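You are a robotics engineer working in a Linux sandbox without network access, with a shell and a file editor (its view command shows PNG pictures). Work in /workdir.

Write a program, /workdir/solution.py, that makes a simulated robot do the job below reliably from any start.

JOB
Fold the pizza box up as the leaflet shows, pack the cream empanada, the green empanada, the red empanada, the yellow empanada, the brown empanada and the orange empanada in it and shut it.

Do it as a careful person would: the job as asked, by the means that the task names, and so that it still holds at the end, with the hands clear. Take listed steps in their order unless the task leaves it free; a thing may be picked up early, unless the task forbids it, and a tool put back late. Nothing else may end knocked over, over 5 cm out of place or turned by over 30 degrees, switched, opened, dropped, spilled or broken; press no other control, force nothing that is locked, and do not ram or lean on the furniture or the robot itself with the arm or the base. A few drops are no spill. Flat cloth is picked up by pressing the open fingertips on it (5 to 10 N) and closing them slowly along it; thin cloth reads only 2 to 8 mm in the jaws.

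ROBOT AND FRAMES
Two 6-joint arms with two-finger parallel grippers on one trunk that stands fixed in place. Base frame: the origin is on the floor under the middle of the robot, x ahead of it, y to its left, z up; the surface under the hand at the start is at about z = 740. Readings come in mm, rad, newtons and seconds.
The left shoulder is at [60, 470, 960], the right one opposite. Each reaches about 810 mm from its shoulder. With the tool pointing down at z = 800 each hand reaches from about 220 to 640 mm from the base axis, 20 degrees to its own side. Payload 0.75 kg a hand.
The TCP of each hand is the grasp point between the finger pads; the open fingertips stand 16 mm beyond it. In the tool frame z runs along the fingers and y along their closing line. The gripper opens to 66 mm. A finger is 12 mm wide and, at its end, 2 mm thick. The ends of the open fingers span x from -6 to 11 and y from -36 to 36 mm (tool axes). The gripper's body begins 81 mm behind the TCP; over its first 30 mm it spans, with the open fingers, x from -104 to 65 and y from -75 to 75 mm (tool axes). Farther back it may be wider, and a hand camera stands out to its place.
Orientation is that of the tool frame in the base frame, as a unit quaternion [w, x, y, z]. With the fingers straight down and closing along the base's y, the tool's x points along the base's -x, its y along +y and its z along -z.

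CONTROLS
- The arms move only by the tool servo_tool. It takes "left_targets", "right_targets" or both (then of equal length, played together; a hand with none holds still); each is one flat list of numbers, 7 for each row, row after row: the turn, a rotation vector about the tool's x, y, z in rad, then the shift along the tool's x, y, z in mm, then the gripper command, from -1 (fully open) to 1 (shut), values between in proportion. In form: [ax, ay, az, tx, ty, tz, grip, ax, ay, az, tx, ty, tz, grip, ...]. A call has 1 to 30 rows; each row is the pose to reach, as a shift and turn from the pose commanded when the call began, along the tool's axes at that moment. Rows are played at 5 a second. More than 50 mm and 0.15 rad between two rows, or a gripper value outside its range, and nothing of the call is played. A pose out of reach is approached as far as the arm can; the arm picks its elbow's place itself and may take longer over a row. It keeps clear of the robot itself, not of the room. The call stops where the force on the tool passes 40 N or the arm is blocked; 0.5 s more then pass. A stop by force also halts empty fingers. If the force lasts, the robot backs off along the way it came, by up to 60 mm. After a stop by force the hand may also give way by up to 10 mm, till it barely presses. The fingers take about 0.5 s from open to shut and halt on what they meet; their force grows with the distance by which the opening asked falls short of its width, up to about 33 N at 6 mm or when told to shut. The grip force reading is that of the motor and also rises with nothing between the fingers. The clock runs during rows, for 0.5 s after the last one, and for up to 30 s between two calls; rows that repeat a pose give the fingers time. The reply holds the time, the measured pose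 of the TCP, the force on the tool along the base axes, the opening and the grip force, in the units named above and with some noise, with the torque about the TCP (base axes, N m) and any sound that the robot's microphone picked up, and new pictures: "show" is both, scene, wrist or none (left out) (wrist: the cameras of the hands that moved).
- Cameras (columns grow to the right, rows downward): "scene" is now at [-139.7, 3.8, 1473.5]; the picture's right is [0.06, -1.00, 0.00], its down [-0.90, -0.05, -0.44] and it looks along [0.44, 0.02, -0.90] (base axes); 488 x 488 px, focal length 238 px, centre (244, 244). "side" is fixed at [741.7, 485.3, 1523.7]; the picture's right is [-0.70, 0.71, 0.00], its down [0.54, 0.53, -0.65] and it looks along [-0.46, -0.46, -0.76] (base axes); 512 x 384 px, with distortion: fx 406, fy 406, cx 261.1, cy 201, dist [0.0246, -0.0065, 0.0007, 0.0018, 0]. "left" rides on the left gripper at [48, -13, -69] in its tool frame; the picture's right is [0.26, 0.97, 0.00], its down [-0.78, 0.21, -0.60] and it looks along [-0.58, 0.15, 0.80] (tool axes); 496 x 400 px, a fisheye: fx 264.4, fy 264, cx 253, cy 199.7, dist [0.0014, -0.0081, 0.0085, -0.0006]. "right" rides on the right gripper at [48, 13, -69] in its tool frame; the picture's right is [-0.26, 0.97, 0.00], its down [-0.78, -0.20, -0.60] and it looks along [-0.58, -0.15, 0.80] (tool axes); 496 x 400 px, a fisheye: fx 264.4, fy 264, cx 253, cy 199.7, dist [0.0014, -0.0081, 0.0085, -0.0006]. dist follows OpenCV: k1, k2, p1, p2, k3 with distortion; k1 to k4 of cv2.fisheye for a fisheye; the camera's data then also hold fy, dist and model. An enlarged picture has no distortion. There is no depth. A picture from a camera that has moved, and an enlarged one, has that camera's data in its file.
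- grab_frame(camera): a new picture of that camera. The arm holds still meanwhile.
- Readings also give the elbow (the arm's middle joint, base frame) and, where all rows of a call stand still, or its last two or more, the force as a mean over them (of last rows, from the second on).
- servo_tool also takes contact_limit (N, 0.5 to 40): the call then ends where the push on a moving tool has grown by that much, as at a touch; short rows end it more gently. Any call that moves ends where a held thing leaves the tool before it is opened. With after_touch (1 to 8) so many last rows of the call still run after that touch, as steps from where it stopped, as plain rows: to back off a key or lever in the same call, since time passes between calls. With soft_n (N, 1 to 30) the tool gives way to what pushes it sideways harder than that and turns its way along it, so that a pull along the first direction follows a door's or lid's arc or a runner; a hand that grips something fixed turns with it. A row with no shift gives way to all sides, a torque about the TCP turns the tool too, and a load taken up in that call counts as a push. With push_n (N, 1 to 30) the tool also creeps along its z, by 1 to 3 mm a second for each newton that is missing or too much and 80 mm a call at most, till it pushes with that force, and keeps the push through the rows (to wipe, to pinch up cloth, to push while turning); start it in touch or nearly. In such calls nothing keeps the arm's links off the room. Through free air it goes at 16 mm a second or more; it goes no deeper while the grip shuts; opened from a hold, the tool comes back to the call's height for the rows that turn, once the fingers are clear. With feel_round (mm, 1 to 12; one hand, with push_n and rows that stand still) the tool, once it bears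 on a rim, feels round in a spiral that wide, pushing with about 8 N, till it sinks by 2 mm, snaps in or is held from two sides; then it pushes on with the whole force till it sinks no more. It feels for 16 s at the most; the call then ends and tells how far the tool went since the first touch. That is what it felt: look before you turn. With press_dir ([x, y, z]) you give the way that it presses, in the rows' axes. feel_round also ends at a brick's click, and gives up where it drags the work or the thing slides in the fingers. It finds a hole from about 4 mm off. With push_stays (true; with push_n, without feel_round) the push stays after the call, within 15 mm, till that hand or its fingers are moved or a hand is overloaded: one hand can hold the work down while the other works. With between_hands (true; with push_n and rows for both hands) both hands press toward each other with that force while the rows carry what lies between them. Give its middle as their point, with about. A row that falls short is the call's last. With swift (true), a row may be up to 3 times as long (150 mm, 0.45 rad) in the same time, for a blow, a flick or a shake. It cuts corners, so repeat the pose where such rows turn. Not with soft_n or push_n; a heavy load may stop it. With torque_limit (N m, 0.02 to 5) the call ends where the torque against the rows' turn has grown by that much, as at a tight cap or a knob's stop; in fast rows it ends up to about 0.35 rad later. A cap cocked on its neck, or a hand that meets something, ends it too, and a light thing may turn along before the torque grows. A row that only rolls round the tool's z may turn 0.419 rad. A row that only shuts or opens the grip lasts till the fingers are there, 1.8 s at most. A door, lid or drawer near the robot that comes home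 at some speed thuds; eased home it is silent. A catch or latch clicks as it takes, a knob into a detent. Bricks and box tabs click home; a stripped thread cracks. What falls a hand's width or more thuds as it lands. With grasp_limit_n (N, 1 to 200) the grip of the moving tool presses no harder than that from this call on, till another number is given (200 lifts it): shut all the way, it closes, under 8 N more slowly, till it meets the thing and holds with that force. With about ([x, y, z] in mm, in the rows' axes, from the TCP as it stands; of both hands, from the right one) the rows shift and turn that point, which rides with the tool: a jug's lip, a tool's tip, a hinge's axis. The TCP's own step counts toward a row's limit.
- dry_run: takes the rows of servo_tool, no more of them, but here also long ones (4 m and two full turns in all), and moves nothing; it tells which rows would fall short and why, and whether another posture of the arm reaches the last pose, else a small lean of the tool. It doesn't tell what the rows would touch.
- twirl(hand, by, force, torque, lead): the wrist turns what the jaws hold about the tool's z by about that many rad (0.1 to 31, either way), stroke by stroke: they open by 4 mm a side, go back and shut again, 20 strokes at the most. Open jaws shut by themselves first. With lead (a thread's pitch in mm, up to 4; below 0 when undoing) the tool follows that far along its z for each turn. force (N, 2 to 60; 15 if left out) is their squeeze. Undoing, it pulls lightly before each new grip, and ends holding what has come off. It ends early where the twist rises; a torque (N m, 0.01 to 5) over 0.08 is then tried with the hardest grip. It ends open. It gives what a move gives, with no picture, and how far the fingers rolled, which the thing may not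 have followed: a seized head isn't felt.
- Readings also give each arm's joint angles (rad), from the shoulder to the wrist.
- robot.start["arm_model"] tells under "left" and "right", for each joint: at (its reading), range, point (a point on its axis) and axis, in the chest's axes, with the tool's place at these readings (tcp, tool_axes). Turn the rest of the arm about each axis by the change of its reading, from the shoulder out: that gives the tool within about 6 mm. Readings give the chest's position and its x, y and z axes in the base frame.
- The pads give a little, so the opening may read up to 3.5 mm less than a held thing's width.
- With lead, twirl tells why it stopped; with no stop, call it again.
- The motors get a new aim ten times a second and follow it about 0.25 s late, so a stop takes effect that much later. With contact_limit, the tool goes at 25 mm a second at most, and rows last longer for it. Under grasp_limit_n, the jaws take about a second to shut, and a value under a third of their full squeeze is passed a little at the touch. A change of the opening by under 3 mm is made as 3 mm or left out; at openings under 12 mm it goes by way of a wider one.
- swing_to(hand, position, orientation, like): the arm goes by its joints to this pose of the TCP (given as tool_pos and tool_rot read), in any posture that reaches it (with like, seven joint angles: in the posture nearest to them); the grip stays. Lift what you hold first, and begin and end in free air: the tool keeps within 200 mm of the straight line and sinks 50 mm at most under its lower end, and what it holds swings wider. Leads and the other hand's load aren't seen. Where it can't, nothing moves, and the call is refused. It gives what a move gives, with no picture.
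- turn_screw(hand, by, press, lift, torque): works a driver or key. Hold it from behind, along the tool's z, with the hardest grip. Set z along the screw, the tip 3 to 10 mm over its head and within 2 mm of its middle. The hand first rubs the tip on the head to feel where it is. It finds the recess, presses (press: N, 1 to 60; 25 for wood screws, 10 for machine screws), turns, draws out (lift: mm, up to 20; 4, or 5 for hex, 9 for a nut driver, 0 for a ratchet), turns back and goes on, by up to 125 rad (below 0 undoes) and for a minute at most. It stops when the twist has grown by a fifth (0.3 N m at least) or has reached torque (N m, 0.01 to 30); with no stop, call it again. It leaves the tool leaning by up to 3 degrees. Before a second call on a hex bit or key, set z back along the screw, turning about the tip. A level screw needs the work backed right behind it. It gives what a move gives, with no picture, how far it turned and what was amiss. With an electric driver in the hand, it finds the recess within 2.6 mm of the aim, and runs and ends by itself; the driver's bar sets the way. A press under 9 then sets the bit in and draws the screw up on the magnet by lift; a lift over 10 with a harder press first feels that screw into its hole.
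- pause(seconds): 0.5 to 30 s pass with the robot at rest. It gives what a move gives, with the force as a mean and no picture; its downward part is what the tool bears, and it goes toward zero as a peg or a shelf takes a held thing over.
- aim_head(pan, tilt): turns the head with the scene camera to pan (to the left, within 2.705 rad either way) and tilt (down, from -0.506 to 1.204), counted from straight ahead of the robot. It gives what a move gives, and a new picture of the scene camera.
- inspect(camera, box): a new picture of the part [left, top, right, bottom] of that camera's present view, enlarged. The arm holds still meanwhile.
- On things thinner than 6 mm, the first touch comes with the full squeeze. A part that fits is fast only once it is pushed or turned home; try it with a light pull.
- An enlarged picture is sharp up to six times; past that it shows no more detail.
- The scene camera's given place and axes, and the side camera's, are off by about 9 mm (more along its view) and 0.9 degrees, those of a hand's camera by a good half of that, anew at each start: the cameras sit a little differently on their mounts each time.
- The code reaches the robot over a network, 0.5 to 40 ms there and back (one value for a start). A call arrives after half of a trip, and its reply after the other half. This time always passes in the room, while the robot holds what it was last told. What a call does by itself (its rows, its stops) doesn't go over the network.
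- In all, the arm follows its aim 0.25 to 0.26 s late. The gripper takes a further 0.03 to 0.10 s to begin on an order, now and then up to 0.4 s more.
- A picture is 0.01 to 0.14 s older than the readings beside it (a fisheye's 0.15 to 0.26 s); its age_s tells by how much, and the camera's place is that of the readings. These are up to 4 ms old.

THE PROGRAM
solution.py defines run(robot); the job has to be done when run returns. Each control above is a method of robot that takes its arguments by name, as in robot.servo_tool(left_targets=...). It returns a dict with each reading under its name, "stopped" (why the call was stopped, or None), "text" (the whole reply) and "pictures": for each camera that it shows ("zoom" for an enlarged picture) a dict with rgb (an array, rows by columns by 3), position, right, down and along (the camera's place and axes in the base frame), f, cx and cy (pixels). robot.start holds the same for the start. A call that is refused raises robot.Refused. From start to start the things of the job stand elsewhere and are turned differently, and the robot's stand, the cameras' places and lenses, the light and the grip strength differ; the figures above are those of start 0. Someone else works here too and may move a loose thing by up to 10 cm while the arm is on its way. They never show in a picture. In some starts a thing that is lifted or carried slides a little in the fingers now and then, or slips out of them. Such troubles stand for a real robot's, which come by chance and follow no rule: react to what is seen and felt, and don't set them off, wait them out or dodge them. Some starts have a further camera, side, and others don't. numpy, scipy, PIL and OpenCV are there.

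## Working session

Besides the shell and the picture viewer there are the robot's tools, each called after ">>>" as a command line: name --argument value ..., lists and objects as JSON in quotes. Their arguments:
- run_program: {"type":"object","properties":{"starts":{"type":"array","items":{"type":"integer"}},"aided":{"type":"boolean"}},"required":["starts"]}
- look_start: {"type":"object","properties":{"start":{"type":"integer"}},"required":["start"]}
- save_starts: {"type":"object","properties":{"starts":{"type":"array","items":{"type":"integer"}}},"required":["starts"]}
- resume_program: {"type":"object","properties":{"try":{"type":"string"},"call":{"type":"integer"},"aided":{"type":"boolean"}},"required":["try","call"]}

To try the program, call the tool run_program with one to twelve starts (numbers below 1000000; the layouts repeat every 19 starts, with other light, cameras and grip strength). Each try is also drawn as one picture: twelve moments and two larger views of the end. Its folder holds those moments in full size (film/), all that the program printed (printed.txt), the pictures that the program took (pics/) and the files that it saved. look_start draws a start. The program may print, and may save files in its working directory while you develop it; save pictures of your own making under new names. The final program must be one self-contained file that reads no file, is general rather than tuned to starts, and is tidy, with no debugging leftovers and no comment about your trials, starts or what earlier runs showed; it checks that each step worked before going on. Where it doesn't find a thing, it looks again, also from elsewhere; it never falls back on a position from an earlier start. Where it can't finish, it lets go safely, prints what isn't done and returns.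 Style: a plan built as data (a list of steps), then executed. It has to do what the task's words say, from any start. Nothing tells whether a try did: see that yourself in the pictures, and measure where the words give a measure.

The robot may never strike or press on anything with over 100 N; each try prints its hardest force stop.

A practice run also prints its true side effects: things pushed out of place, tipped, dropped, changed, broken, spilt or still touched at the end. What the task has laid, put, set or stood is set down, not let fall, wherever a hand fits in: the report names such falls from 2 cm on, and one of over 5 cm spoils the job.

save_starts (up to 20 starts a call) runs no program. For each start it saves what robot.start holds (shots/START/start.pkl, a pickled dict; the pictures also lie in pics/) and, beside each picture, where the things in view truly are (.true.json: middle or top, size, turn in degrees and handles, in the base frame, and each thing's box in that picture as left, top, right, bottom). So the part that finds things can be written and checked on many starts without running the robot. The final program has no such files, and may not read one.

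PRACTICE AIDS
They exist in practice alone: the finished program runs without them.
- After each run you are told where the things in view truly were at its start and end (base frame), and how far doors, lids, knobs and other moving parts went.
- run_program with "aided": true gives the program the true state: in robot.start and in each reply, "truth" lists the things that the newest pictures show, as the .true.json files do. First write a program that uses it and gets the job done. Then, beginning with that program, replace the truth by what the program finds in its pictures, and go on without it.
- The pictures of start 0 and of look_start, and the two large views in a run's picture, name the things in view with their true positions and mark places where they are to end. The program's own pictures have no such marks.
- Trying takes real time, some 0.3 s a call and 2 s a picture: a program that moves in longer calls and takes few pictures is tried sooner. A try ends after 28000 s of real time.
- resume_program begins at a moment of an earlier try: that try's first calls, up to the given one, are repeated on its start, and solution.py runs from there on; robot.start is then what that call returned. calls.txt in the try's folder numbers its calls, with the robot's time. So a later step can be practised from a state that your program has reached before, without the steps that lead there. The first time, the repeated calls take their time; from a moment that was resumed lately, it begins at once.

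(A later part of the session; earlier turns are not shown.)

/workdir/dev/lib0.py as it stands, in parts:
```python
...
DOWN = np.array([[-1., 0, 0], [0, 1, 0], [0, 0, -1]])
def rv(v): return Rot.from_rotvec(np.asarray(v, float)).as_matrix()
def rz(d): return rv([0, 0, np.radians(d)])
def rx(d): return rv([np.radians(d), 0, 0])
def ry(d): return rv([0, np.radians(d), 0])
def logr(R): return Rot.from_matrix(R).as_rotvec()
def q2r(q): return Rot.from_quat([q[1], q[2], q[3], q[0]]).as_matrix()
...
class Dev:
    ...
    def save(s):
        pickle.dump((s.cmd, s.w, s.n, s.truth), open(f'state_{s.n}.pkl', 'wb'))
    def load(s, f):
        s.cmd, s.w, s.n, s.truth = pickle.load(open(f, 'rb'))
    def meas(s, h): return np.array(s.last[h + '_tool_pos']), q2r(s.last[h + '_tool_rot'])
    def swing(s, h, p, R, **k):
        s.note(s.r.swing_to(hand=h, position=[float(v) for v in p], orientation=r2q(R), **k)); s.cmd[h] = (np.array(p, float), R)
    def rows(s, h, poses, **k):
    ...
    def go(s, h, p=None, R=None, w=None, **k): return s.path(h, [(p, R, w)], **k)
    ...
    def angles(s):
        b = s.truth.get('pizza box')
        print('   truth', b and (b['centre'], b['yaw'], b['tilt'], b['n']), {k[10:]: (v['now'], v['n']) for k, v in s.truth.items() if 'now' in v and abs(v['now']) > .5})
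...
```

```bash
cd /workdir; cat > dev/e10.py <<'E'
def run(robot):
    d=Dev(robot); h='right'; d.load('/workdir/runs/017_start18/state_6.pkl')
    b=d.truth['pizza box']; c=np.array(b['centre'][:2]+[743.]); B=rz(b['yaw']-180)
    W=lambda x,y,z: c+B@np.array([x,y,z],float)
    def pose(x,y,z,lean,w,g=None):   # (x,y,z): the inner tip
        R=B@ry(lean)@rz(90)@DOWN
        return W(x,y,z)-R@np.array([0,w/2,16.]),R,(w if g is None else g)
    def rep(tag):
        p,R=d.meas(h); L=d.last; w=L['right_width']
        print(d.n,tag,'tips',B.T@(p+R@[0,w/2,16]-c),B.T@(p+R@[0,-w/2,16]-c),'F',B.T@L['right_wrist_force'],'M',round((B.T@L['right_moment'])[1],2),'w',w,'gf',L['right_finger_force'],end=''); d.angles()
    Z=-14
    d.go(h,*pose(97,0,Z,3.5,60),step=2); rep('down')
    d.rows(h,[pose(96,0,Z,3.5,56,0),pose(96,0,Z,3.5,53,0),pose(96,0,Z,3.5,53,0),pose(96,0,Z,3.5,53,0)],grasp_limit_n=22,show='wrist'); rep('closed')
    for a in (-2,-7,-11,-15,-19,-23,-28,-34,-40,-46):
        d.go(h,*pose(96,0,Z,a,53,0),ang=.04,show='wrist'); rep(f'roll {a}'); d.save()
        if d.last['right_width']<35: break
E
cat dev/lib0.py dev/e10.py > solution.py
```

```text
(no output)
```

>>> resume_program --try "017_start18" --call 6 --aided true

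```text
start 18: the program ran to its end; ended at 19 s after 7 calls; force stops 0; side effects: pz box is still touched; picture: runs/023_start18/film.png
truly, at the start (base frame, mm): pizza box middle [383.0, -314.0, 741.0], turned 170.0 degrees; empanada middle [460.0, 176.0, 754.0], turned 134.0 degrees; pizza box inside top [383.0, -316.0, 743.0], turned 170.0 degrees; empanada middle [524.0, 101.0, 754.0], turned 124.0 degrees; empanada middle [401.0, 126.0, 754.0], turned 127.0 degrees; empanada middle [465.0, 50.0, 754.0], turned 137.0 degrees; empanada middle [341.0, 75.0, 754.0], turned 135.0 degrees; empanada middle [405.0, 0.0, 754.0], turned 126.0 degrees; baking sheet middle [434.0, 89.0, 744.0], turned 130.0 degrees; pizza box front wall middle [405.0, -185.0, 741.0], turned to -0.0 degrees (shut 90.0, open 0.0); pizza box right front ear middle [282.0, -162.0, 741.0], turned to -0.0 degrees (shut 90.0, open 0.0); pizza box right side middle [259.0, -293.0, 741.0], turned to 0.0 degrees (shut 90.0, open 0.0); pizza box wall top middle [410.0, -158.0, 741.0], turned to 0.0 degrees (shut 90.0, open 0.0); pizza box inner wall middle [414.0, -132.0, 741.0], turned to 0.0 degrees (shut 90.0, open 0.0); pizza box left front ear middle [529.0, -205.0, 741.0], turned to -0.0 degrees (shut 90.0, open 0.0); pizza box left side middle [507.0, -336.0, 741.0], turned to 0.0 degrees (shut 90.0, open 0.0)
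truly, at the end (base frame, mm): pizza box middle [407.0, -315.0, 742.0], turned 171.0 degrees; empanada middle [460.0, 176.0, 754.0], turned 134.0 degrees; pizza box inside top [406.0, -316.0, 743.0], turned 171.0 degrees; empanada middle [524.0, 101.0, 754.0], turned 124.0 degrees; empanada middle [401.0, 126.0, 754.0], turned 127.0 degrees; empanada middle [465.0, 50.0, 754.0], turned 137.0 degrees; empanada middle [341.0, 75.0, 754.0], turned 135.0 degrees; empanada middle [405.0, 0.0, 754.0], turned 126.0 degrees; pizza box left side middle [531.0, -334.0, 743.0], turned to 4.1 degrees (shut 90.0, open 0.0); pizza box left back ear middle [510.0, -463.0, 743.0], turned to 0.1 degrees (shut 90.0, open 0.0); pizza box left front ear middle [551.0, -203.0, 743.0], turned to 0.0 degrees (shut 90.0, open 0.0); pizza box back wall middle [386.0, -444.0, 742.0], turned to 0.0 degrees (shut 90.0, open 0.0); pizza box front wall middle [427.0, -186.0, 742.0], turned to 0.0 degrees (shut 90.0, open 0.0); pizza box leaflet middle [673.0, -359.0, 873.0], turned -95.0 degrees; pizza box wall top middle [431.0, -158.0, 742.0], turned to 0.0 degrees (shut 90.0, open 0.0); pizza box inner wall middle [436.0, -132.0, 742.0], turned to 0.0 degrees (shut 90.0, open 0.0)
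truly, parts that move: pizza box front wall turns from 90 (shut) to 0 (open) degrees: -0 at the start, -0 to -0 on the way, 0 at the end; pizza box right front ear turns from 90 (shut) to 0 (open) degrees: -0 at the start, -0 to -0 on the way, -0 at the end; pizza box right side turns from 90 (shut) to 0 (open) degrees: 0 at the start, 0 to 0 on the way, 0 at the end; pizza box wall top turns from 90 (shut) to 0 (open) degrees: 0 at the start, 0 to 0 on the way, 0 at the end; pizza box inner wall turns from 90 (shut) to 0 (open) degrees: 0 at the start, 0 to 0 on the way, 0 at the end; pizza box left front ear turns from 90 (shut) to 0 (open) degrees: -0 at the start, -0 to -0 on the way, 0 at the end; pizza box left side turns from 90 (shut) to 0 (open) degrees: 0 at the start, 0 to 20.5 on the way, 4.1 at the end; pizza box back wall turns from 90 (shut) to 0 (open) degrees: -0 at the start, -0 to -0 on the way, 0 at the end
7 down tips [96.9 -0.   0.3] [157.1   0.2  -3. ] F [-12.5  -6.6  29.1] M 0.61 w 60.3 gf 5.2   truth ([383.0, -314.0, 741.0], 170.0, 0, 7) {}
8 closed tips [102.4   0.9   0.2] [154.8   1.1  -2.2] F [-0.6 -2.  26.2] M 0.83 w 52.5 gf 19.9   truth ([388.0, -314.0, 741.0], 170.0, 0, 8) {'left side': (0.6, 8)}
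9 roll -2 tips [101.9   0.7   0. ] [154.4   0.8   2.4] F [-2.9 -1.5 27.5] M 1.08 w 52.5 gf 19.0   truth ([389.0, -314.0, 741.0], 170.0, 0, 9) {'left side': (6.7, 9)}
10 roll -7 tips [102.3   0.5  -0.2] [154.    0.5   6.7] F [-4.2 -2.8 29.4] M 1.22 w 52.2 gf 18.2   truth ([389.0, -314.0, 741.0], 170.0, 0, 10) {'left side': (12.3, 10)}
11 roll -11 tips [102.5   0.1   0. ] [153.2   0.1  10.4] F [-5.6 -2.8 30.5] M 1.33 w 51.8 gf 17.2   truth ([389.0, -314.0, 741.0], 170.0, 0, 11) {'left side': (16.1, 11)}
12 roll -15 tips [102.7  -0.3  -0. ] [152.2  -0.5  13.8] F [-7.3 -4.1 32.9] M 1.34 w 51.4 gf 19.1   truth ([389.0, -314.0, 741.0], 171.0, 0, 12) {'left side': (20.5, 12)}
13 roll -19 tips [124.5   1.9   0. ] [124.5   1.9   0. ] F [-1.6 -0.2 14.8] M 0.06 w 0.0 gf 0.0   truth ([407.0, -315.0, 742.0], 171.0, 0, 13) {'left side': (4.1, 13)}
```

```bash
cd /workdir; python3 - <<'E'
s=open('dev/e10.py').read()
s=s.replace('017_start18/state_6','023_start18/state_10')
a=s.index('    d.go(h,*pose(97,0,Z')
s=s[:a]+'''    b=None; c=np.array([383.,-314,743]); B=rz(-10)
    d.rows(h,[pose(96,0,Z,-8,53,0),pose(96,0,Z,-9,53,0),pose(96,0,Z,-10,53,0)],grasp_limit_n=30,show='wrist'); rep('closed')
    for a in (-15,-20,-26,-33,-40,-47):
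        d.go(h,*pose(96,0,Z+1,a,53,0),ang=.04,show='wrist'); rep(f'roll {a}'); d.save()
        if d.last['right_width']<35: break
'''
open('dev/e11.py','w').write(s)
E
cat dev/lib0.py dev/e11.py > solution.py
```

```text
(no output)
```

>>> resume_program --try "023_start18" --call 10 --aided true

```text
start 18: the program ran to its end; ended at 17 s after 2 calls; force stops 0; side effects: pz box left side is still touched; picture: runs/024_start18/film.png
truly, at the start (base frame, mm): pizza box middle [383.0, -314.0, 741.0], turned 170.0 degrees; empanada middle [460.0, 176.0, 754.0], turned 134.0 degrees; pizza box inside top [383.0, -316.0, 743.0], turned 170.0 degrees; empanada middle [524.0, 101.0, 754.0], turned 124.0 degrees; empanada middle [401.0, 126.0, 754.0], turned 127.0 degrees; empanada middle [465.0, 50.0, 754.0], turned 137.0 degrees; empanada middle [341.0, 75.0, 754.0], turned 135.0 degrees; empanada middle [405.0, 0.0, 754.0], turned 126.0 degrees; baking sheet middle [434.0, 89.0, 744.0], turned 130.0 degrees; pizza box front wall middle [405.0, -185.0, 741.0], turned to -0.0 degrees (shut 90.0, open 0.0); pizza box right front ear middle [282.0, -162.0, 741.0], turned to -0.0 degrees (shut 90.0, open 0.0); pizza box right side middle [259.0, -293.0, 741.0], turned to 0.0 degrees (shut 90.0, open 0.0); pizza box wall top middle [410.0, -158.0, 741.0], turned to 0.0 degrees (shut 90.0, open 0.0); pizza box inner wall middle [414.0, -132.0, 741.0], turned to 0.0 degrees (shut 90.0, open 0.0); pizza box left front ear middle [529.0, -205.0, 741.0], turned to -0.0 degrees (shut 90.0, open 0.0); pizza box left side middle [507.0, -336.0, 741.0], turned to 0.0 degrees (shut 90.0, open 0.0)
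truly, at the end (base frame, mm): pizza box middle [403.0, -316.0, 741.0], turned 172.0 degrees; empanada middle [460.0, 176.0, 754.0], turned 134.0 degrees; pizza box inside top [403.0, -318.0, 743.0], turned 172.0 degrees; empanada middle [524.0, 101.0, 754.0], turned 124.0 degrees; empanada middle [401.0, 126.0, 754.0], turned 127.0 degrees; empanada middle [465.0, 50.0, 754.0], turned 137.0 degrees; empanada middle [341.0, 75.0, 754.0], turned 135.0 degrees; empanada middle [405.0, 0.0, 754.0], turned 126.0 degrees; pizza box left side middle [528.0, -333.0, 741.0], turned to -0.0 degrees (shut 90.0, open 0.0); pizza box left back ear middle [511.0, -462.0, 742.0], turned to 0.1 degrees (shut 90.0, open 0.0); pizza box left front ear middle [545.0, -201.0, 742.0], turned to 0.2 degrees (shut 90.0, open 0.0); pizza box back wall middle [386.0, -446.0, 742.0], turned to 0.0 degrees (shut 90.0, open 0.0); pizza box front wall middle [421.0, -187.0, 742.0], turned to 0.1 degrees (shut 90.0, open 0.0); pizza box leaflet middle [673.0, -359.0, 873.0], turned -95.0 degrees; pizza box wall top middle [424.0, -159.0, 742.0], turned to -0.0 degrees (shut 90.0, open 0.0); pizza box inner wall middle [428.0, -133.0, 742.0], turned to -0.0 degrees (shut 90.0, open 0.0)
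truly, parts that move: pizza box front wall turns from 90 (shut) to 0 (open) degrees: -0 at the start, -0 to 0.1 on the way, 0.1 at the end; pizza box right front ear turns from 90 (shut) to 0 (open) degrees: -0 at the start, -0 to -0 on the way, -0 at the end; pizza box right side turns from 90 (shut) to 0 (open) degrees: 0 at the start, 0 to 0 on the way, 0 at the end; pizza box wall top turns from 90 (shut) to 0 (open) degrees: 0 at the start, 0 to 0 on the way, -0 at the end; pizza box inner wall turns from 90 (shut) to 0 (open) degrees: 0 at the start, 0 to 0 on the way, -0 at the end; pizza box left front ear turns from 90 (shut) to 0 (open) degrees: -0 at the start, -0 to 0.2 on the way, 0.2 at the end; pizza box left side turns from 90 (shut) to 0 (open) degrees: 0 at the start, 0 to 12.3 on the way, -0 at the end; pizza box left back ear turns from 90 (shut) to 0 (open) degrees: 0 at the start, 0 to 0.1 on the way, 0.1 at the end
11 closed tips [125.4   3.1  -0.5] [125.4   3.1  -0.5] F [-4.3 -0.8 19.9] M 0.14 w 0.0 gf 23.3   truth ([403.0, -316.0, 742.0], 172.0, 0, 11) {}
12 roll -15 tips [125.4   2.5  -0.3] [125.4   2.5  -0.3] F [-2.2 -1.7 16.8] M 0.07 w 0.0 gf 23.1   truth ([403.0, -316.0, 741.0], 172.0, 0, 12) {}
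```

```bash
cd /workdir; python3 - <<'E'
s=open('dev/e10.py').read()
a=s.index('    Z=-14')
s=s[:a]+'''    Z=-13
    d.go(h,*pose(97,0,Z,3.5,60),step=2); rep('down')
    d.rows(h,[pose(93,0,Z,3.5,56,0),pose(90,0,Z,3.5,53,0),pose(87,0,Z,3.5,53,0),pose(85,0,Z,3.5,53,0)],grasp_limit_n=23,show='wrist'); rep('closed')
    for a,x in ((-7,83),(-15,81),(-22,80),(-30,80),(-38,80),(-46,80)):
        d.go(h,*pose(x,0,Z,a,53,0),ang=.04,show='wrist'); rep(f'roll {a}'); d.save()
        if d.last['right_width']<35: break
'''
open('dev/e11.py','w').write(s)
E
cat dev/lib0.py dev/e11.py > solution.py
```

```text
(no output)
```

>>> resume_program --try "017_start18" --call 6 --aided true

```text
start 18: the program ran to its end; ended at 17 s after 5 calls; force stops 0; side effects: pz box left side is still touched; picture: runs/025_start18/film.png
truly, at the start (base frame, mm): pizza box middle [383.0, -314.0, 741.0], turned 170.0 degrees; empanada middle [460.0, 176.0, 754.0], turned 134.0 degrees; pizza box inside top [383.0, -316.0, 743.0], turned 170.0 degrees; empanada middle [524.0, 101.0, 754.0], turned 124.0 degrees; empanada middle [401.0, 126.0, 754.0], turned 127.0 degrees; empanada middle [465.0, 50.0, 754.0], turned 137.0 degrees; empanada middle [341.0, 75.0, 754.0], turned 135.0 degrees; empanada middle [405.0, 0.0, 754.0], turned 126.0 degrees; baking sheet middle [434.0, 89.0, 744.0], turned 130.0 degrees; pizza box front wall middle [405.0, -185.0, 741.0], turned to -0.0 degrees (shut 90.0, open 0.0); pizza box right front ear middle [282.0, -162.0, 741.0], turned to -0.0 degrees (shut 90.0, open 0.0); pizza box right side middle [259.0, -293.0, 741.0], turned to 0.0 degrees (shut 90.0, open 0.0); pizza box wall top middle [410.0, -158.0, 741.0],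 turned to 0.0 degrees (shut 90.0, open 0.0); pizza box inner wall middle [414.0, -132.0, 741.0], turned to 0.0 degrees (shut 90.0, open 0.0); pizza box left front ear middle [529.0, -205.0, 741.0], turned to -0.0 degrees (shut 90.0, open 0.0); pizza box left side middle [507.0, -336.0, 741.0], turned to 0.0 degrees (shut 90.0, open 0.0)
truly, at the end (base frame, mm): pizza box middle [383.0, -316.0, 742.0], turned 172.0 degrees; empanada middle [460.0, 176.0, 754.0], turned 134.0 degrees; pizza box inside top [383.0, -318.0, 743.0], turned 172.0 degrees; empanada middle [524.0, 101.0, 754.0], turned 124.0 degrees; empanada middle [401.0, 126.0, 754.0], turned 127.0 degrees; empanada middle [465.0, 50.0, 754.0], turned 137.0 degrees; empanada middle [341.0, 75.0, 754.0], turned 135.0 degrees; empanada middle [405.0, 0.0, 754.0], turned 126.0 degrees; pizza box left side middle [508.0, -334.0, 742.0], turned to 0.7 degrees (shut 90.0, open 0.0); pizza box left back ear middle [489.0, -463.0, 742.0], turned to 0.1 degrees (shut 90.0, open 0.0); pizza box left front ear middle [527.0, -203.0, 742.0], turned to 0.0 degrees (shut 90.0, open 0.0); pizza box back wall middle [365.0, -446.0, 742.0], turned to 0.0 degrees (shut 90.0, open 0.0); pizza box front wall middle [402.0, -187.0, 742.0], turned to 0.1 degrees (shut 90.0, open 0.0); pizza box wall top middle [406.0, -160.0, 742.0], turned to -0.0 degrees (shut 90.0, open 0.0); pizza box leaflet middle [673.0, -359.0, 873.0], turned -95.0 degrees; pizza box inner wall middle [410.0, -133.0, 742.0], turned to -0.0 degrees (shut 90.0, open 0.0)
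truly, parts that move: pizza box front wall turns from 90 (shut) to 0 (open) degrees: -0 at the start, -0 to 0.2 on the way, 0.1 at the end; pizza box right front ear turns from 90 (shut) to 0 (open) degrees: -0 at the start, -0 to -0 on the way, -0 at the end; pizza box right side turns from 90 (shut) to 0 (open) degrees: 0 at the start, 0 to 0 on the way, 0 at the end; pizza box wall top turns from 90 (shut) to 0 (open) degrees: 0 at the start, 0 to 0 on the way, -0 at the end; pizza box inner wall turns from 90 (shut) to 0 (open) degrees: 0 at the start, 0 to 0 on the way, -0 at the end; pizza box left front ear turns from 90 (shut) to 0 (open) degrees: -0 at the start, -0 to -0 on the way, 0 at the end; pizza box left side turns from 90 (shut) to 0 (open) degrees: 0 at the start, 0 to 20 on the way, 0.7 at the end; pizza box left back ear turns from 90 (shut) to 0 (open) degrees: 0 at the start, 0 to 0.1 on the way, 0.1 at the end
7 down tips [96.9 -0.   0.3] [157.1   0.2  -3. ] F [-11.8  -6.2  27.6] M 0.54 w 60.3 gf 4.5   truth ([384.0, -314.0, 741.0], 170.0, 0, 7) {}
8 closed tips [106.1   0.7   0.3] [148.6   0.4  -0.5] F [ 7.8  1.  19.8] M 0.5 w 42.5 gf 12.6   truth ([382.0, -315.0, 741.0], 171.0, 0, 8) {'left side': (1.8, 8)}
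9 roll -7 tips [105.3  -0.1   0.9] [147.3  -0.5   7.7] F [ 7.3  1.8 17.4] M 0.59 w 42.5 gf 22.2   truth ([382.0, -315.0, 741.0], 171.0, 0, 9) {'left side': (12.0, 9)}
10 roll -15 tips [105.1  -0.5   1.5] [145.4  -1.1  14. ] F [ 7.8  0.9 16.6] M 0.57 w 42.2 gf 22.1   truth ([382.0, -315.0, 741.0], 171.0, 0, 10) {'left side': (20.0, 10)}
11 roll -22 tips [110.2  -2.4  -0.1] [110.2  -2.4  -0.1] F [ 2.  -0.7  7. ] M -0.08 w 0.0 gf 25.1   truth ([383.0, -316.0, 742.0], 172.0, 0, 11) {'left side': (0.7, 11)}
```

```bash
cd /workdir; cat > dev/e12.py <<'E'
def run(robot):
    d=Dev(robot); log=[]; rng=np.random.default_rng(1)
    def rec(h,tag):
        L=d.last; log.append(dict(h=h,tag=tag,cmd=d.cmd[h],p=np.array(L[h+'_tool_pos']),R=q2r(L[h+'_tool_rot']),q=np.array(L[h+'_joint angles']),F=np.array(L[h+'_wrist_force']),M=np.array(L[h+'_moment']),text=L['text'],stopped=L['stopped']))
    d.swing('right',[400,-400,950],DOWN); d.swing('left',[330,400,1000],DOWN)
    for h,sy in (('right',-1),('left',1)):
        for i in range(30):
            r=rng.uniform(300,520); a=np.radians(rng.uniform(-10,60)) if h=='right' else np.radians(rng.uniform(20,55))
            p=np.array([60+r*np.cos(a),sy*(470-r*np.sin(a)),rng.uniform(850,930)]); p[0]=np.clip(p[0],290,490)
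            R=rx(rng.uniform(-20,20))@ry(rng.uniform(-20,15))@rz(rng.uniform(-60,90))@DOWN
            d.go(h,p,R,w=0,step=40,ang=.14); rec(h,'air')
            v=rng.normal(size=3); v*=rng.uniform(3,12)/np.linalg.norm(v)
            d.go(h,p+v,R,step=4); rec(h,'small')
        d.go(h,[350,sy*400,900],DOWN,step=40,ang=.14)
        for P in ([(400,-300),(480,-450),(330,-200)] if h=='right' else [(330,330),(420,330)]):
            d.go(h,[*P,800],DOWN,step=40); rec(h,'air')
            for v in [(0,0,-4),(0,0,-9),(5,0,-9),(-5,0,-9),(0,7,-9),(0,-7,-9),(0,0,-9)]:
                d.go(h,np.array([*P,757.])+v,DOWN,step=4); rec(h,'press')
            for R in (rx(4),ry(4),rz(6),rx(-4),ry(-4)):
                R=R@DOWN; d.go(h,np.array([*P,741.-9])-R@[0,0,16],R,step=4); rec(h,'press')
            d.go(h,[*P,800],DOWN,step=40); rec(h,'air')
        d.go(h,[330,sy*420,950],DOWN,step=40)
    pickle.dump((log,robot.start['arm_model'],robot.start['chest position']),open('log.pkl','wb'))
E
cat dev/lib0.py dev/e12.py > solution.py
```

```text
(no output)
```

>>> run_program --starts '[18,37]' --aided true

```text
start 18: the program ran to its end; ended at 269 s after 196 calls; force stops 2, the hardest at 44 N; side effects: none; picture: runs/026_start18/film.png
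truly, at the start (base frame, mm): pizza box middle [383.0, -314.0, 741.0], turned 170.0 degrees; empanada middle [460.0, 176.0, 754.0], turned 134.0 degrees; pizza box inside top [383.0, -316.0, 743.0], turned 170.0 degrees; empanada middle [524.0, 101.0, 754.0], turned 124.0 degrees; empanada middle [401.0, 126.0, 754.0], turned 127.0 degrees; empanada middle [465.0, 50.0, 754.0], turned 137.0 degrees; empanada middle [341.0, 75.0, 754.0], turned 135.0 degrees; empanada middle [405.0, 0.0, 754.0], turned 126.0 degrees; baking sheet middle [434.0, 89.0, 744.0], turned 130.0 degrees; pizza box front wall middle [405.0, -185.0, 741.0], turned to -0.0 degrees (shut 90.0, open 0.0); pizza box right front ear middle [282.0, -162.0, 741.0], turned to -0.0 degrees (shut 90.0, open 0.0); pizza box right side middle [259.0, -293.0, 741.0], turned to 0.0 degrees (shut 90.0, open 0.0); pizza box wall top middle [410.0, -158.0, 741.0], turned to 0.0 degrees (shut 90.0, open 0.0); pizza box inner wall middle [414.0, -132.0, 741.0], turned to 0.0 degrees (shut 90.0, open 0.0); pizza box left front ear middle [529.0, -205.0, 741.0], turned to -0.0 degrees (shut 90.0, open 0.0); pizza box left side middle [507.0, -336.0, 741.0], turned to 0.0 degrees (shut 90.0, open 0.0)
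truly, at the end (base frame, mm): pizza box middle [376.0, -315.0, 742.0], turned 171.0 degrees; empanada middle [460.0, 176.0, 754.0], turned 134.0 degrees; pizza box inside top [376.0, -316.0, 743.0], turned 171.0 degrees; empanada middle [524.0, 101.0, 754.0], turned 124.0 degrees; empanada middle [401.0, 126.0, 754.0], turned 127.0 degrees; empanada middle [465.0, 50.0, 754.0], turned 137.0 degrees; empanada middle [341.0, 75.0, 754.0], turned 135.0 degrees; empanada middle [405.0, 0.0, 754.0], turned 126.0 degrees; pizza box back wall middle [355.0, -444.0, 742.0], turned to -0.0 degrees (shut 90.0, open 0.0); pizza box right back ear middle [232.0, -423.0, 742.0], turned to 0.0 degrees (shut 90.0, open 0.0); pizza box right side middle [252.0, -295.0, 742.0], turned to 0.0 degrees (shut 90.0, open 0.0); right succulent trough middle [485.0, 535.0, 798.0], turned -90.0 degrees; pizza box lid middle [335.0, -568.0, 741.0], turned to 0.0 degrees (shut 90.0, open 0.0); pizza box left back ear middle [479.0, -463.0, 742.0], turned to 0.0 degrees (shut 90.0, open 0.0); pizza box right lid wing middle [220.0, -552.0, 742.0], turned to 0.0 degrees (shut 90.0, open 0.0); pizza box left side middle [500.0, -335.0, 742.0], turned to 0.0 degrees (shut 90.0, open 0.0)
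truly, parts that move: pizza box front wall turns from 90 (shut) to 0 (open) degrees: -0 at the start, -0 to -0 on the way, 0 at the end; pizza box right front ear turns from 90 (shut) to 0 (open) degrees: -0 at the start, -0 to -0 on the way, 0 at the end; pizza box right side turns from 90 (shut) to 0 (open) degrees: 0 at the start, 0 to 0 on the way, 0 at the end; pizza box wall top turns from 90 (shut) to 0 (open) degrees: 0 at the start, 0 to 0 on the way, -0 at the end; pizza box inner wall turns from 90 (shut) to 0 (open) degrees: 0 at the start, 0 to 0 on the way, -0 at the end; pizza box left front ear turns from 90 (shut) to 0 (open) degrees: -0 at the start, -0 to -0 on the way, 0 at the end; pizza box left side turns from 90 (shut) to 0 (open) degrees: 0 at the start, 0 to 0 on the way, 0 at the end; pizza box back wall turns from 90 (shut) to 0 (open) degrees: -0 at the start, -0 to -0 on the way, -0 at the end
  [67] stopped in row 2 (right hand): the force on the tool passed its limit at 40 N (the readings are from after the stop); the commanded pose is now the measured one
STOPPED stopped in row 2 (right hand): the force on the tool passed its limit at 40 N (the readings are from after the stop); the commanded pose is now the measured one
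  [171] stopped in row 2 (left hand): the force on the tool passed its limit at 44 N (the readings are from after the stop); the commanded pose is now the measured one
STOPPED stopped in row 2 (left hand): the force on the tool passed its limit at 44 N (the readings are from after the stop); the commanded pose is now the measured one

start 37: the program ran to its end; ended at 270 s after 196 calls; force stops 2, the hardest at 42 N; side effects: none; picture: runs/026_start37/film.png
truly, at the start (base frame, mm): pizza box middle [383.0, -314.0, 741.0], turned 170.0 degrees; empanada middle [460.0, 176.0, 754.0], turned 135.0 degrees; pizza box inside top [383.0, -316.0, 743.0], turned 170.0 degrees; empanada middle [524.0, 101.0, 754.0], turned 125.0 degrees; empanada middle [401.0, 126.0, 754.0], turned 128.0 degrees; empanada middle [465.0, 50.0, 754.0], turned 138.0 degrees; empanada middle [341.0, 75.0, 754.0], turned 136.0 degrees; empanada middle [405.0, 0.0, 754.0], turned 127.0 degrees; pizza box right front ear middle [282.0, -162.0, 741.0], turned to -0.0 degrees (shut 90.0, open 0.0); pizza box wall top middle [410.0, -158.0, 741.0], turned to 0.0 degrees (shut 90.0, open 0.0); pizza box front wall middle [405.0, -185.0, 741.0], turned to -0.0 degrees (shut 90.0, open 0.0); pizza box inner wall middle [414.0, -132.0, 741.0], turned to 0.0 degrees (shut 90.0, open 0.0); pizza box right side middle [259.0, -293.0, 741.0], turned to 0.0 degrees (shut 90.0, open 0.0); baking sheet middle [434.0, 89.0, 744.0], turned 131.0 degrees; pizza box left front ear middle [529.0, -205.0, 741.0], turned to -0.0 degrees (shut 90.0, open 0.0); pizza box left side middle [507.0, -336.0, 741.0], turned to 0.0 degrees (shut 90.0, open 0.0)
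truly, at the end (base frame, mm): pizza box middle [377.0, -311.0, 742.0], turned 171.0 degrees; empanada middle [460.0, 176.0, 754.0], turned 135.0 degrees; pizza box inside top [377.0, -313.0, 743.0], turned 171.0 degrees; empanada middle [524.0, 101.0, 754.0], turned 125.0 degrees; empanada middle [401.0, 126.0, 754.0], turned 128.0 degrees; empanada middle [465.0, 50.0, 754.0], turned 138.0 degrees; empanada middle [341.0, 75.0, 754.0], turned 136.0 degrees; empanada middle [405.0, 0.0, 754.0], turned 127.0 degrees; pizza box back wall middle [356.0, -440.0, 741.0], turned to -0.0 degrees (shut 90.0, open 0.0); pizza box right back ear middle [232.0, -419.0, 742.0], turned to 0.0 degrees (shut 90.0, open 0.0); pizza box lid middle [335.0, -564.0, 741.0], turned to 0.0 degrees (shut 90.0, open 0.0); right succulent trough middle [485.0, 535.0, 798.0], turned -90.0 degrees; pizza box right side middle [253.0, -291.0, 742.0], turned to 0.0 degrees (shut 90.0, open 0.0); pizza box right lid wing middle [220.0, -548.0, 742.0], turned to 0.0 degrees (shut 90.0, open 0.0); pizza box left back ear middle [480.0, -460.0, 742.0], turned to 0.0 degrees (shut 90.0, open 0.0); pizza box left side middle [501.0, -332.0, 742.0], turned to 0.0 degrees (shut 90.0, open 0.0)
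truly, parts that move: pizza box right front ear turns from 90 (shut) to 0 (open) degrees: -0 at the start, -0 to -0 on the way, 0 at the end; pizza box wall top turns from 90 (shut) to 0 (open) degrees: 0 at the start, 0 to 0 on the way, -0 at the end; pizza box front wall turns from 90 (shut) to 0 (open) degrees: -0 at the start, -0 to -0 on the way, 0 at the end; pizza box inner wall turns from 90 (shut) to 0 (open) degrees: 0 at the start, 0 to 0 on the way, -0 at the end; pizza box right side turns from 90 (shut) to 0 (open) degrees: 0 at the start, 0 to 0 on the way, 0 at the end; pizza box left front ear turns from 90 (shut) to 0 (open) degrees: -0 at the start, -0 to -0 on the way, 0 at the end; pizza box left side turns from 90 (shut) to 0 (open) degrees: 0 at the start, 0 to 0.2 on the way, 0 at the end; pizza box back wall turns from 90 (shut) to 0 (open) degrees: -0 at the start, -0 to -0 on the way, -0 at the end
  [67] stopped in row 2 (right hand): the force on the tool passed its limit at 42 N (the readings are from after the stop); the commanded pose is now the measured one
STOPPED stopped in row 2 (right hand): the force on the tool passed its limit at 42 N (the readings are from after the stop); the commanded pose is now the measured one
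  [171] stopped in row 2 (left hand): the force on the tool passed its limit at 40 N (the readings are from after the stop); the commanded pose is now the measured one
STOPPED stopped in row 2 (left hand): the force on the tool passed its limit at 40 N (the readings are from after the stop); the commanded pose is now the measured one
```

```bash
cd /workdir; cat > dev/fit.py <<'E'
import sys; exec(open('/workdir/dev/lib0.py').read())
np.set_printoptions(precision=3,suppress=True,linewidth=170)
def fk(m,chest,q):
    R=np.eye(3); t=np.zeros(3); ax=[]; pt=[]
    for j in (0,1,3,4,5,6):
        a=R@np.array(m['axis'][j]); a/=np.linalg.norm(a); p=R@np.array(m['point'][j])+t
        ax.append(a); pt.append(p); Q=rv(a*(q[j]-m['at'][j])); R=Q@R; t=Q@(t-p)+p
    tcp=R@np.array(m['tcp'])+t
    J=np.array([np.r_[np.cross(a,tcp-p)/1000,a] for a,p in zip(ax,pt)]).T
    return tcp+chest,R@np.array(m['tool_axes']).T,J
for run in ('026_start18','026_start37'):
    log,am,chest=pickle.load(open(f'/workdir/runs/{run}/log.pkl','rb'))
    for h in ('right','left'):
        L=[l for l in log if l['h']==h]; T=np.eye(4); D=[]
        H=lambda p,R: np.block([[R,np.array(p)[:,None]],[np.zeros((1,3)),np.ones((1,1))]])
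        for l in L:
            if l['stopped']: break
            C=T@H(*l['cmd']); p,R,J=fk(am[h],np.array(chest),l['q'])
            dq=np.linalg.solve(J,np.r_[(C[:3,3]-l['p'])/1000,logr(C[:3,:3]@l['R'].T)])
            D.append((dq,J.T@np.r_[l['F'],l['M']],p-l['p'],np.degrees(logr(R@l['R'].T)),l['q'],l['tag']))
        dq=np.array([d[0] for d in D]); tau=np.array([d[1] for d in D])
        print(run,h,len(D),'fk err',np.abs([d[2] for d in D]).max(0),np.abs([d[3] for d in D]).max(0))
        for j in range(6):
            A=np.c_[dq[:,j],np.ones(len(D))]; x=np.linalg.lstsq(A,-tau[:,j],rcond=None)[0]
            print('  j',j,'kp,b',x,'res',np.std(A@x+tau[:,j]).round(3),'dq pct',np.percentile(dq[:60,j],[0,10,50,90,100])*1000,'tau',np.percentile(tau[:60,j],[10,90]))
E
python3 dev/fit.py
```

```text
026_start18 right 63 fk err [0.947 0.611 0.735] [0.146 0.185 0.15 ]
  j 0 kp,b [7.733 0.001] res 0.253 dq pct [-10.13   -6.419   0.474   7.032  10.025] tau [-0.314  0.351]
  j 1 kp,b [70.132  1.07 ] res 1.29 dq pct [-33.959 -27.529 -12.547  -2.125   0.896] tau [-0.294  0.46 ]
  j 2 kp,b [104.521   1.016] res 0.544 dq pct [-27.591 -23.211 -10.866   1.439   5.785] tau [-1.318  1.379]
  j 3 kp,b [1.538 0.01 ] res 0.132 dq pct [-9.723 -6.04   0.383  6.68  22.526] tau [-0.187  0.161]
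  j 4 kp,b [31.28  -0.103] res 0.797 dq pct [-8.48  -4.256  0.341  7.567 12.375] tau [-0.826  0.831]
  j 5 kp,b [ 4.432 -0.002] res 0.034 dq pct [-16.923 -12.185   1.413  11.778  18.484] tau [-0.069  0.063]
026_start18 left 63 fk err [0.683 0.753 0.816] [0.149 0.152 0.159]
  j 0 kp,b [21.889  0.089] res 0.23 dq pct [-11.771  -8.93   -0.837   6.63    9.21 ] tau [-0.271  0.231]
  j 1 kp,b [60.085  1.413] res 1.165 dq pct [-45.516 -36.977 -20.2   -11.342  -8.571] tau [-0.262  0.597]
  j 2 kp,b [111.378  -0.336] res 0.609 dq pct [-18.183 -10.809   0.568  13.27   18.389] tau [-1.433  1.447]
  j 3 kp,b [-2.873  0.003] res 0.13 dq pct [-34.924 -10.622  -3.473   2.56    7.708] tau [-0.16   0.136]
  j 4 kp,b [24.453 -0.045] res 0.777 dq pct [-15.401 -10.733  -3.986   2.951   7.291] tau [-0.941  0.952]
  j 5 kp,b [ 3.113 -0.013] res 0.036 dq pct [-12.835  -6.451   3.355  13.967  32.244] tau [-0.061  0.059]
026_start37 right 63 fk err [0.783 0.756 0.652] [0.152 0.156 0.148]
  j 0 kp,b [ 5.975 -0.058] res 0.248 dq pct [-7.898 -6.395 -0.684  7.496  9.741] tau [-0.257  0.393]
  j 1 kp,b [68.903  1.045] res 1.334 dq pct [-33.887 -28.89  -12.944  -2.501   1.892] tau [-0.178  0.446]
  j 2 kp,b [107.071   1.062] res 0.512 dq pct [-27.409 -22.01   -9.053   0.107   5.097] tau [-1.294  1.378]
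  j 3 kp,b [ 2.973 -0.006] res 0.125 dq pct [-12.102  -6.457  -0.54    6.577  14.754] tau [-0.132  0.185]
  j 4 kp,b [31.398 -0.126] res 0.812 dq pct [-10.298  -3.459   1.213   8.407  14.135] tau [-0.82   0.844]
  j 5 kp,b [ 3.952 -0.002] res 0.038 dq pct [-15.469 -11.465  -1.984  12.097  20.404] tau [-0.058  0.072]
026_start37 left 63 fk err [0.74  0.601 0.817] [0.149 0.166 0.17 ]
  j 0 kp,b [27.39   0.148] res 0.253 dq pct [-14.891 -10.751  -3.675   2.755   5.221] tau [-0.376  0.298]
  j 1 kp,b [56.833  1.191] res 1.179 dq pct [-43.377 -35.817 -16.392 -10.525  -4.774] tau [-0.352  0.696]
  j 2 kp,b [104.354  -0.004] res 0.632 dq pct [-24.083 -13.409  -7.16    9.995  14.661] tau [-1.378  1.585]
  j 3 kp,b [-0.86   0.003] res 0.112 dq pct [-21.028  -5.928   0.148   5.438   7.834] tau [-0.137  0.136]
  j 4 kp,b [ 8.094 -0.209] res 0.788 dq pct [-12.539  -7.546  -0.821   4.223   9.132] tau [-0.891  1.043]
  j 5 kp,b [ 2.915 -0.009] res 0.033 dq pct [-12.6    -8.386   0.662  11.353  23.637] tau [-0.051  0.054]
```

```bash
cd /workdir; python3 -c "import matplotlib" ; cat >> dev/fit.py <<'E'
def load(run,h):
    log,am,chest=pickle.load(open(f'/workdir/runs/{run}/log.pkl','rb'))
    L=[l for l in log if l['h']==h]; D=[]; T=None; qp=None
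    for l in L:
        C=H(*l['cmd'])
        if l['stopped']:
            T=H(l['p'],l['R'])@np.linalg.inv(C); qp=l['q']; continue
        if T is not None: C=T@C
        p,R,J=fk(am[h],np.array(chest),l['q'])
        dq=np.linalg.solve(J,np.r_[(C[:3,3]-l['p'])/1000,logr(C[:3,:3]@l['R'].T)])
        q=l['q'][[0,1,3,4,5,6]]
        D.append(dict(dq=dq,tau=J.T@np.r_[l['F'],l['M']],q=q,mv=q-(qp if qp is not None else l['q'])[[0,1,3,4,5,6]],tag=l['tag'],after=T is not None,F=l['F'],e=l['p']-C[:3,3],J=J)); qp=l['q']
    return D
D=load('026_start18','right')
im=np.full((800,1200,3),255,np.uint8)
for j in range(6):
    x=np.array([d['dq'][j] for d in D]); y=np.array([d['tau'][j] for d in D]); sx=np.abs(x).max(); sy=np.abs(y).max()
    ox,oy=(j%3)*400+200,(j//3)*400+200
    cv2.line(im,(ox-190,oy),(ox+190,oy),(200,200,200)); cv2.line(im,(ox,oy-190),(ox,oy+190),(200,200,200))
    cv2.putText(im,f'j{j} dq {sx*1000:.0f} tau {sy:.2f}',(ox-190,oy-180),0,.5,(0,0,0))
    for d in D:
        col=(0,0,255) if d['mv'][j]>.002 else (255,0,0) if d['mv'][j]<-.002 else (0,160,0)
        cv2.circle(im,(int(ox+d['dq'][j]/sx*180),int(oy-d['tau'][j]/sy*180)),5 if d['tag']=='press' else 3,col,1 if d['tag']=='press' else -1)
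cv2.imwrite('/workdir/tmp/m.png',im)
E
python3 dev/fit.py >/dev/null
```

```text
Traceback (most recent call last):
  File "<string>", line 1, in <module>
    import matplotlib
ModuleNotFoundError: No module named 'matplotlib'
```

View /workdir/tmp/m.png

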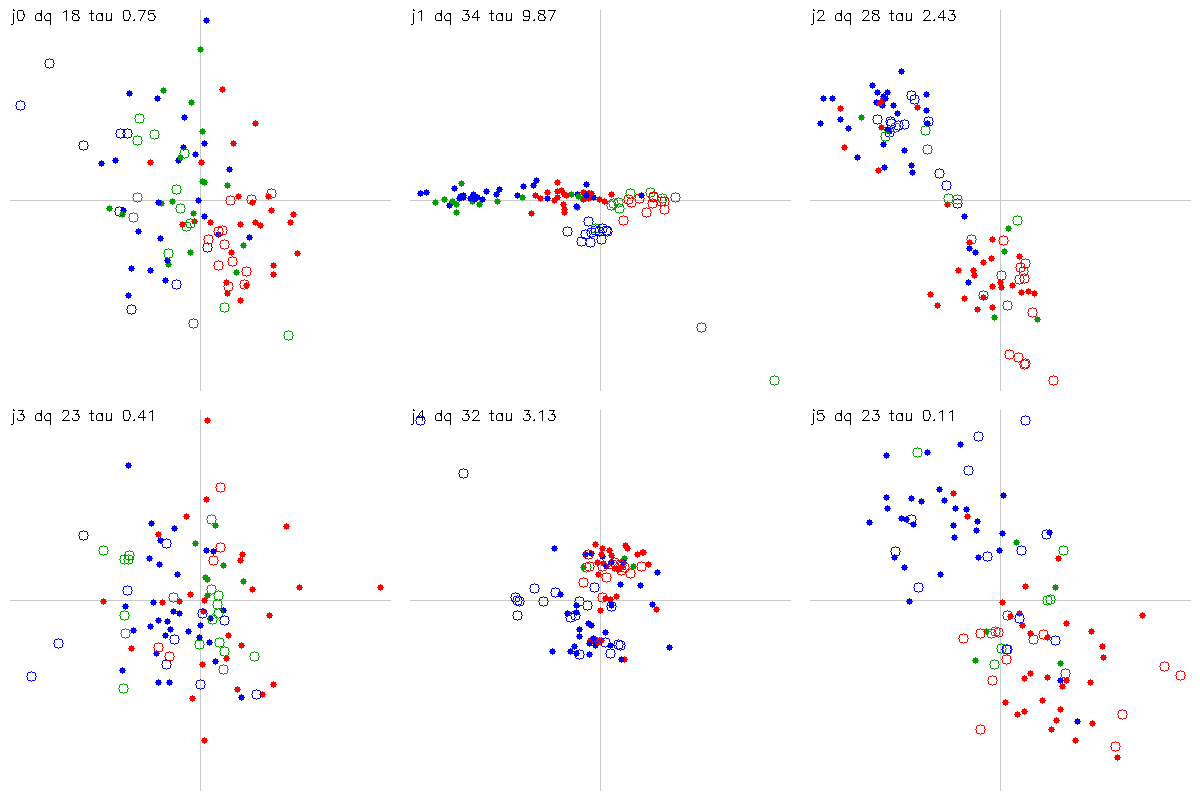

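```bash
cd /workdir; python3 - <<'E'
s=open('dev/e12.py').read()
a=s.index("    for h,sy in")
s=s[:a]+'''    h='left'
    for P,R0 in (((330,330),DOWN),((250,60),DOWN),((420,330),rx(-25)@DOWN),((260,-20),rx(-35)@DOWN)):
        tip=np.array([*P,740.]); u=tip-[60,470,740]; u/=np.linalg.norm(u); t=np.cross([0,0,1],u); Z=np.array([0,0,1.])
        d.go(h,tip+Z*70-R0@[0,0,16],R0,w=0,step=40); rec(h,'air')
        z=16
        d.go(h,tip+Z*z-R0@[0,0,16],R0,step=15); rec(h,'air')
        while d.last[h+'_wrist_force'][2]<19 and z>-40:
            z-=2.5; d.go(h,tip+Z*z-R0@[0,0,16],R0); rec(h,'press')
        for v in [t*8,t*16,t*24,t*0,t*-12,t*-24,t*0,u*3,u*6,u*0,u*-4,u*-8,u*0]:
            d.go(h,tip+Z*z+v-R0@[0,0,16],R0,step=4); rec(h,'press')
        for R in (rv(u*.05),rv(-u*.05),rv(t*.03),rv(-t*.03),rz(8),rz(-8),rz(0)):
            R=R@R0; d.go(h,tip+Z*z-R@[0,0,16],R,step=4,ang=.05); rec(h,'press')
        for k in range(4):
            z+=4; d.go(h,tip+Z*z-R0@[0,0,16],R0); rec(h,'press')
        d.go(h,tip+Z*70-R0@[0,0,16],R0,step=20); rec(h,'air')
    pickle.dump((log,robot.start['arm_model'],robot.start['chest position']),open('log.pkl','wb'))
'''
open('dev/e13.py','w').write(s)
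E
cat dev/lib0.py dev/e13.py > solution.py
```

```text
(no output)
```

>>> run_program --starts '[18]' --aided true

```text
start 18: the program ran to its end; ended at 142 s after 142 calls; force stops 1, the hardest at 41 N; side effects: none; picture: runs/027_start18/film.png
truly, at the start (base frame, mm): pizza box middle [383.0, -314.0, 741.0], turned 170.0 degrees; empanada middle [460.0, 176.0, 754.0], turned 134.0 degrees; pizza box inside top [383.0, -316.0, 743.0], turned 170.0 degrees; empanada middle [524.0, 101.0, 754.0], turned 124.0 degrees; empanada middle [401.0, 126.0, 754.0], turned 127.0 degrees; empanada middle [465.0, 50.0, 754.0], turned 137.0 degrees; empanada middle [341.0, 75.0, 754.0], turned 135.0 degrees; empanada middle [405.0, 0.0, 754.0], turned 126.0 degrees; baking sheet middle [434.0, 89.0, 744.0], turned 130.0 degrees; pizza box front wall middle [405.0, -185.0, 741.0], turned to -0.0 degrees (shut 90.0, open 0.0); pizza box right front ear middle [282.0, -162.0, 741.0], turned to -0.0 degrees (shut 90.0, open 0.0); pizza box right side middle [259.0, -293.0, 741.0], turned to 0.0 degrees (shut 90.0, open 0.0); pizza box wall top middle [410.0, -158.0, 741.0], turned to 0.0 degrees (shut 90.0, open 0.0); pizza box inner wall middle [414.0, -132.0, 741.0], turned to 0.0 degrees (shut 90.0, open 0.0); pizza box left front ear middle [529.0, -205.0, 741.0], turned to -0.0 degrees (shut 90.0, open 0.0); pizza box left side middle [507.0, -336.0, 741.0], turned to 0.0 degrees (shut 90.0, open 0.0)
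truly, at the end (base frame, mm): pizza box middle [383.0, -314.0, 741.0], turned 170.0 degrees; empanada middle [460.0, 176.0, 754.0], turned 134.0 degrees; pizza box inside top [383.0, -316.0, 743.0], turned 170.0 degrees; empanada middle [524.0, 101.0, 754.0], turned 124.0 degrees; empanada middle [401.0, 126.0, 754.0], turned 127.0 degrees; empanada middle [465.0, 50.0, 754.0], turned 137.0 degrees; empanada middle [341.0, 75.0, 754.0], turned 135.0 degrees; empanada middle [405.0, 0.0, 754.0], turned 126.0 degrees; pizza box right front ear middle [282.0, -162.0, 741.0], turned to -0.0 degrees (shut 90.0, open 0.0); pizza box inner wall middle [414.0, -132.0, 741.0], turned to 0.0 degrees (shut 90.0, open 0.0); pizza box back wall middle [361.0, -443.0, 741.0], turned to -0.0 degrees (shut 90.0, open 0.0); baking sheet middle [434.0, 89.0, 744.0], turned 130.0 degrees; pizza box wall top middle [410.0, -158.0, 741.0], turned to 0.0 degrees (shut 90.0, open 0.0); pizza box left back ear middle [484.0, -464.0, 741.0], turned to 0.0 degrees (shut 90.0, open 0.0); pizza box front wall middle [405.0, -185.0, 741.0], turned to -0.0 degrees (shut 90.0, open 0.0); pizza box left side middle [507.0, -336.0, 741.0], turned to 0.0 degrees (shut 90.0, open 0.0)
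truly, parts that move: pizza box front wall turns from 90 (shut) to 0 (open) degrees: -0 at the start, -0 to -0 on the way, -0 at the end; pizza box right front ear turns from 90 (shut) to 0 (open) degrees: -0 at the start, -0 to -0 on the way, -0 at the end; pizza box right side turns from 90 (shut) to 0 (open) degrees: 0 at the start, 0 to 0 on the way, 0 at the end; pizza box wall top turns from 90 (shut) to 0 (open) degrees: 0 at the start, 0 to 0 on the way, 0 at the end; pizza box inner wall turns from 90 (shut) to 0 (open) degrees: 0 at the start, 0 to 0 on the way, 0 at the end; pizza box left front ear turns from 90 (shut) to 0 (open) degrees: -0 at the start, -0 to -0 on the way, -0 at the end; pizza box left side turns from 90 (shut) to 0 (open) degrees: 0 at the start, 0 to 0 on the way, 0 at the end; pizza box back wall turns from 90 (shut) to 0 (open) degrees: -0 at the start, -0 to -0 on the way, -0 at the end
  [53] left hand out of reach, approached as far as the arm can: row 4 (row 4: the arm would meet the robot's body; short by 4.0 mm and 0.0 rad)
  [54] left hand out of reach, approached as far as the arm can: row 1 (row 1: the arm would meet the robot's body; short by 4.0 mm and 0.0 rad)
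  [78] stopped in row 2 (left hand): the force on the tool passed its limit at 41 N (the readings are from after the stop); the commanded pose is now the measured one
STOPPED stopped in row 2 (left hand): the force on the tool passed its limit at 41 N (the readings are from after the stop); the commanded pose is now the measured one
```

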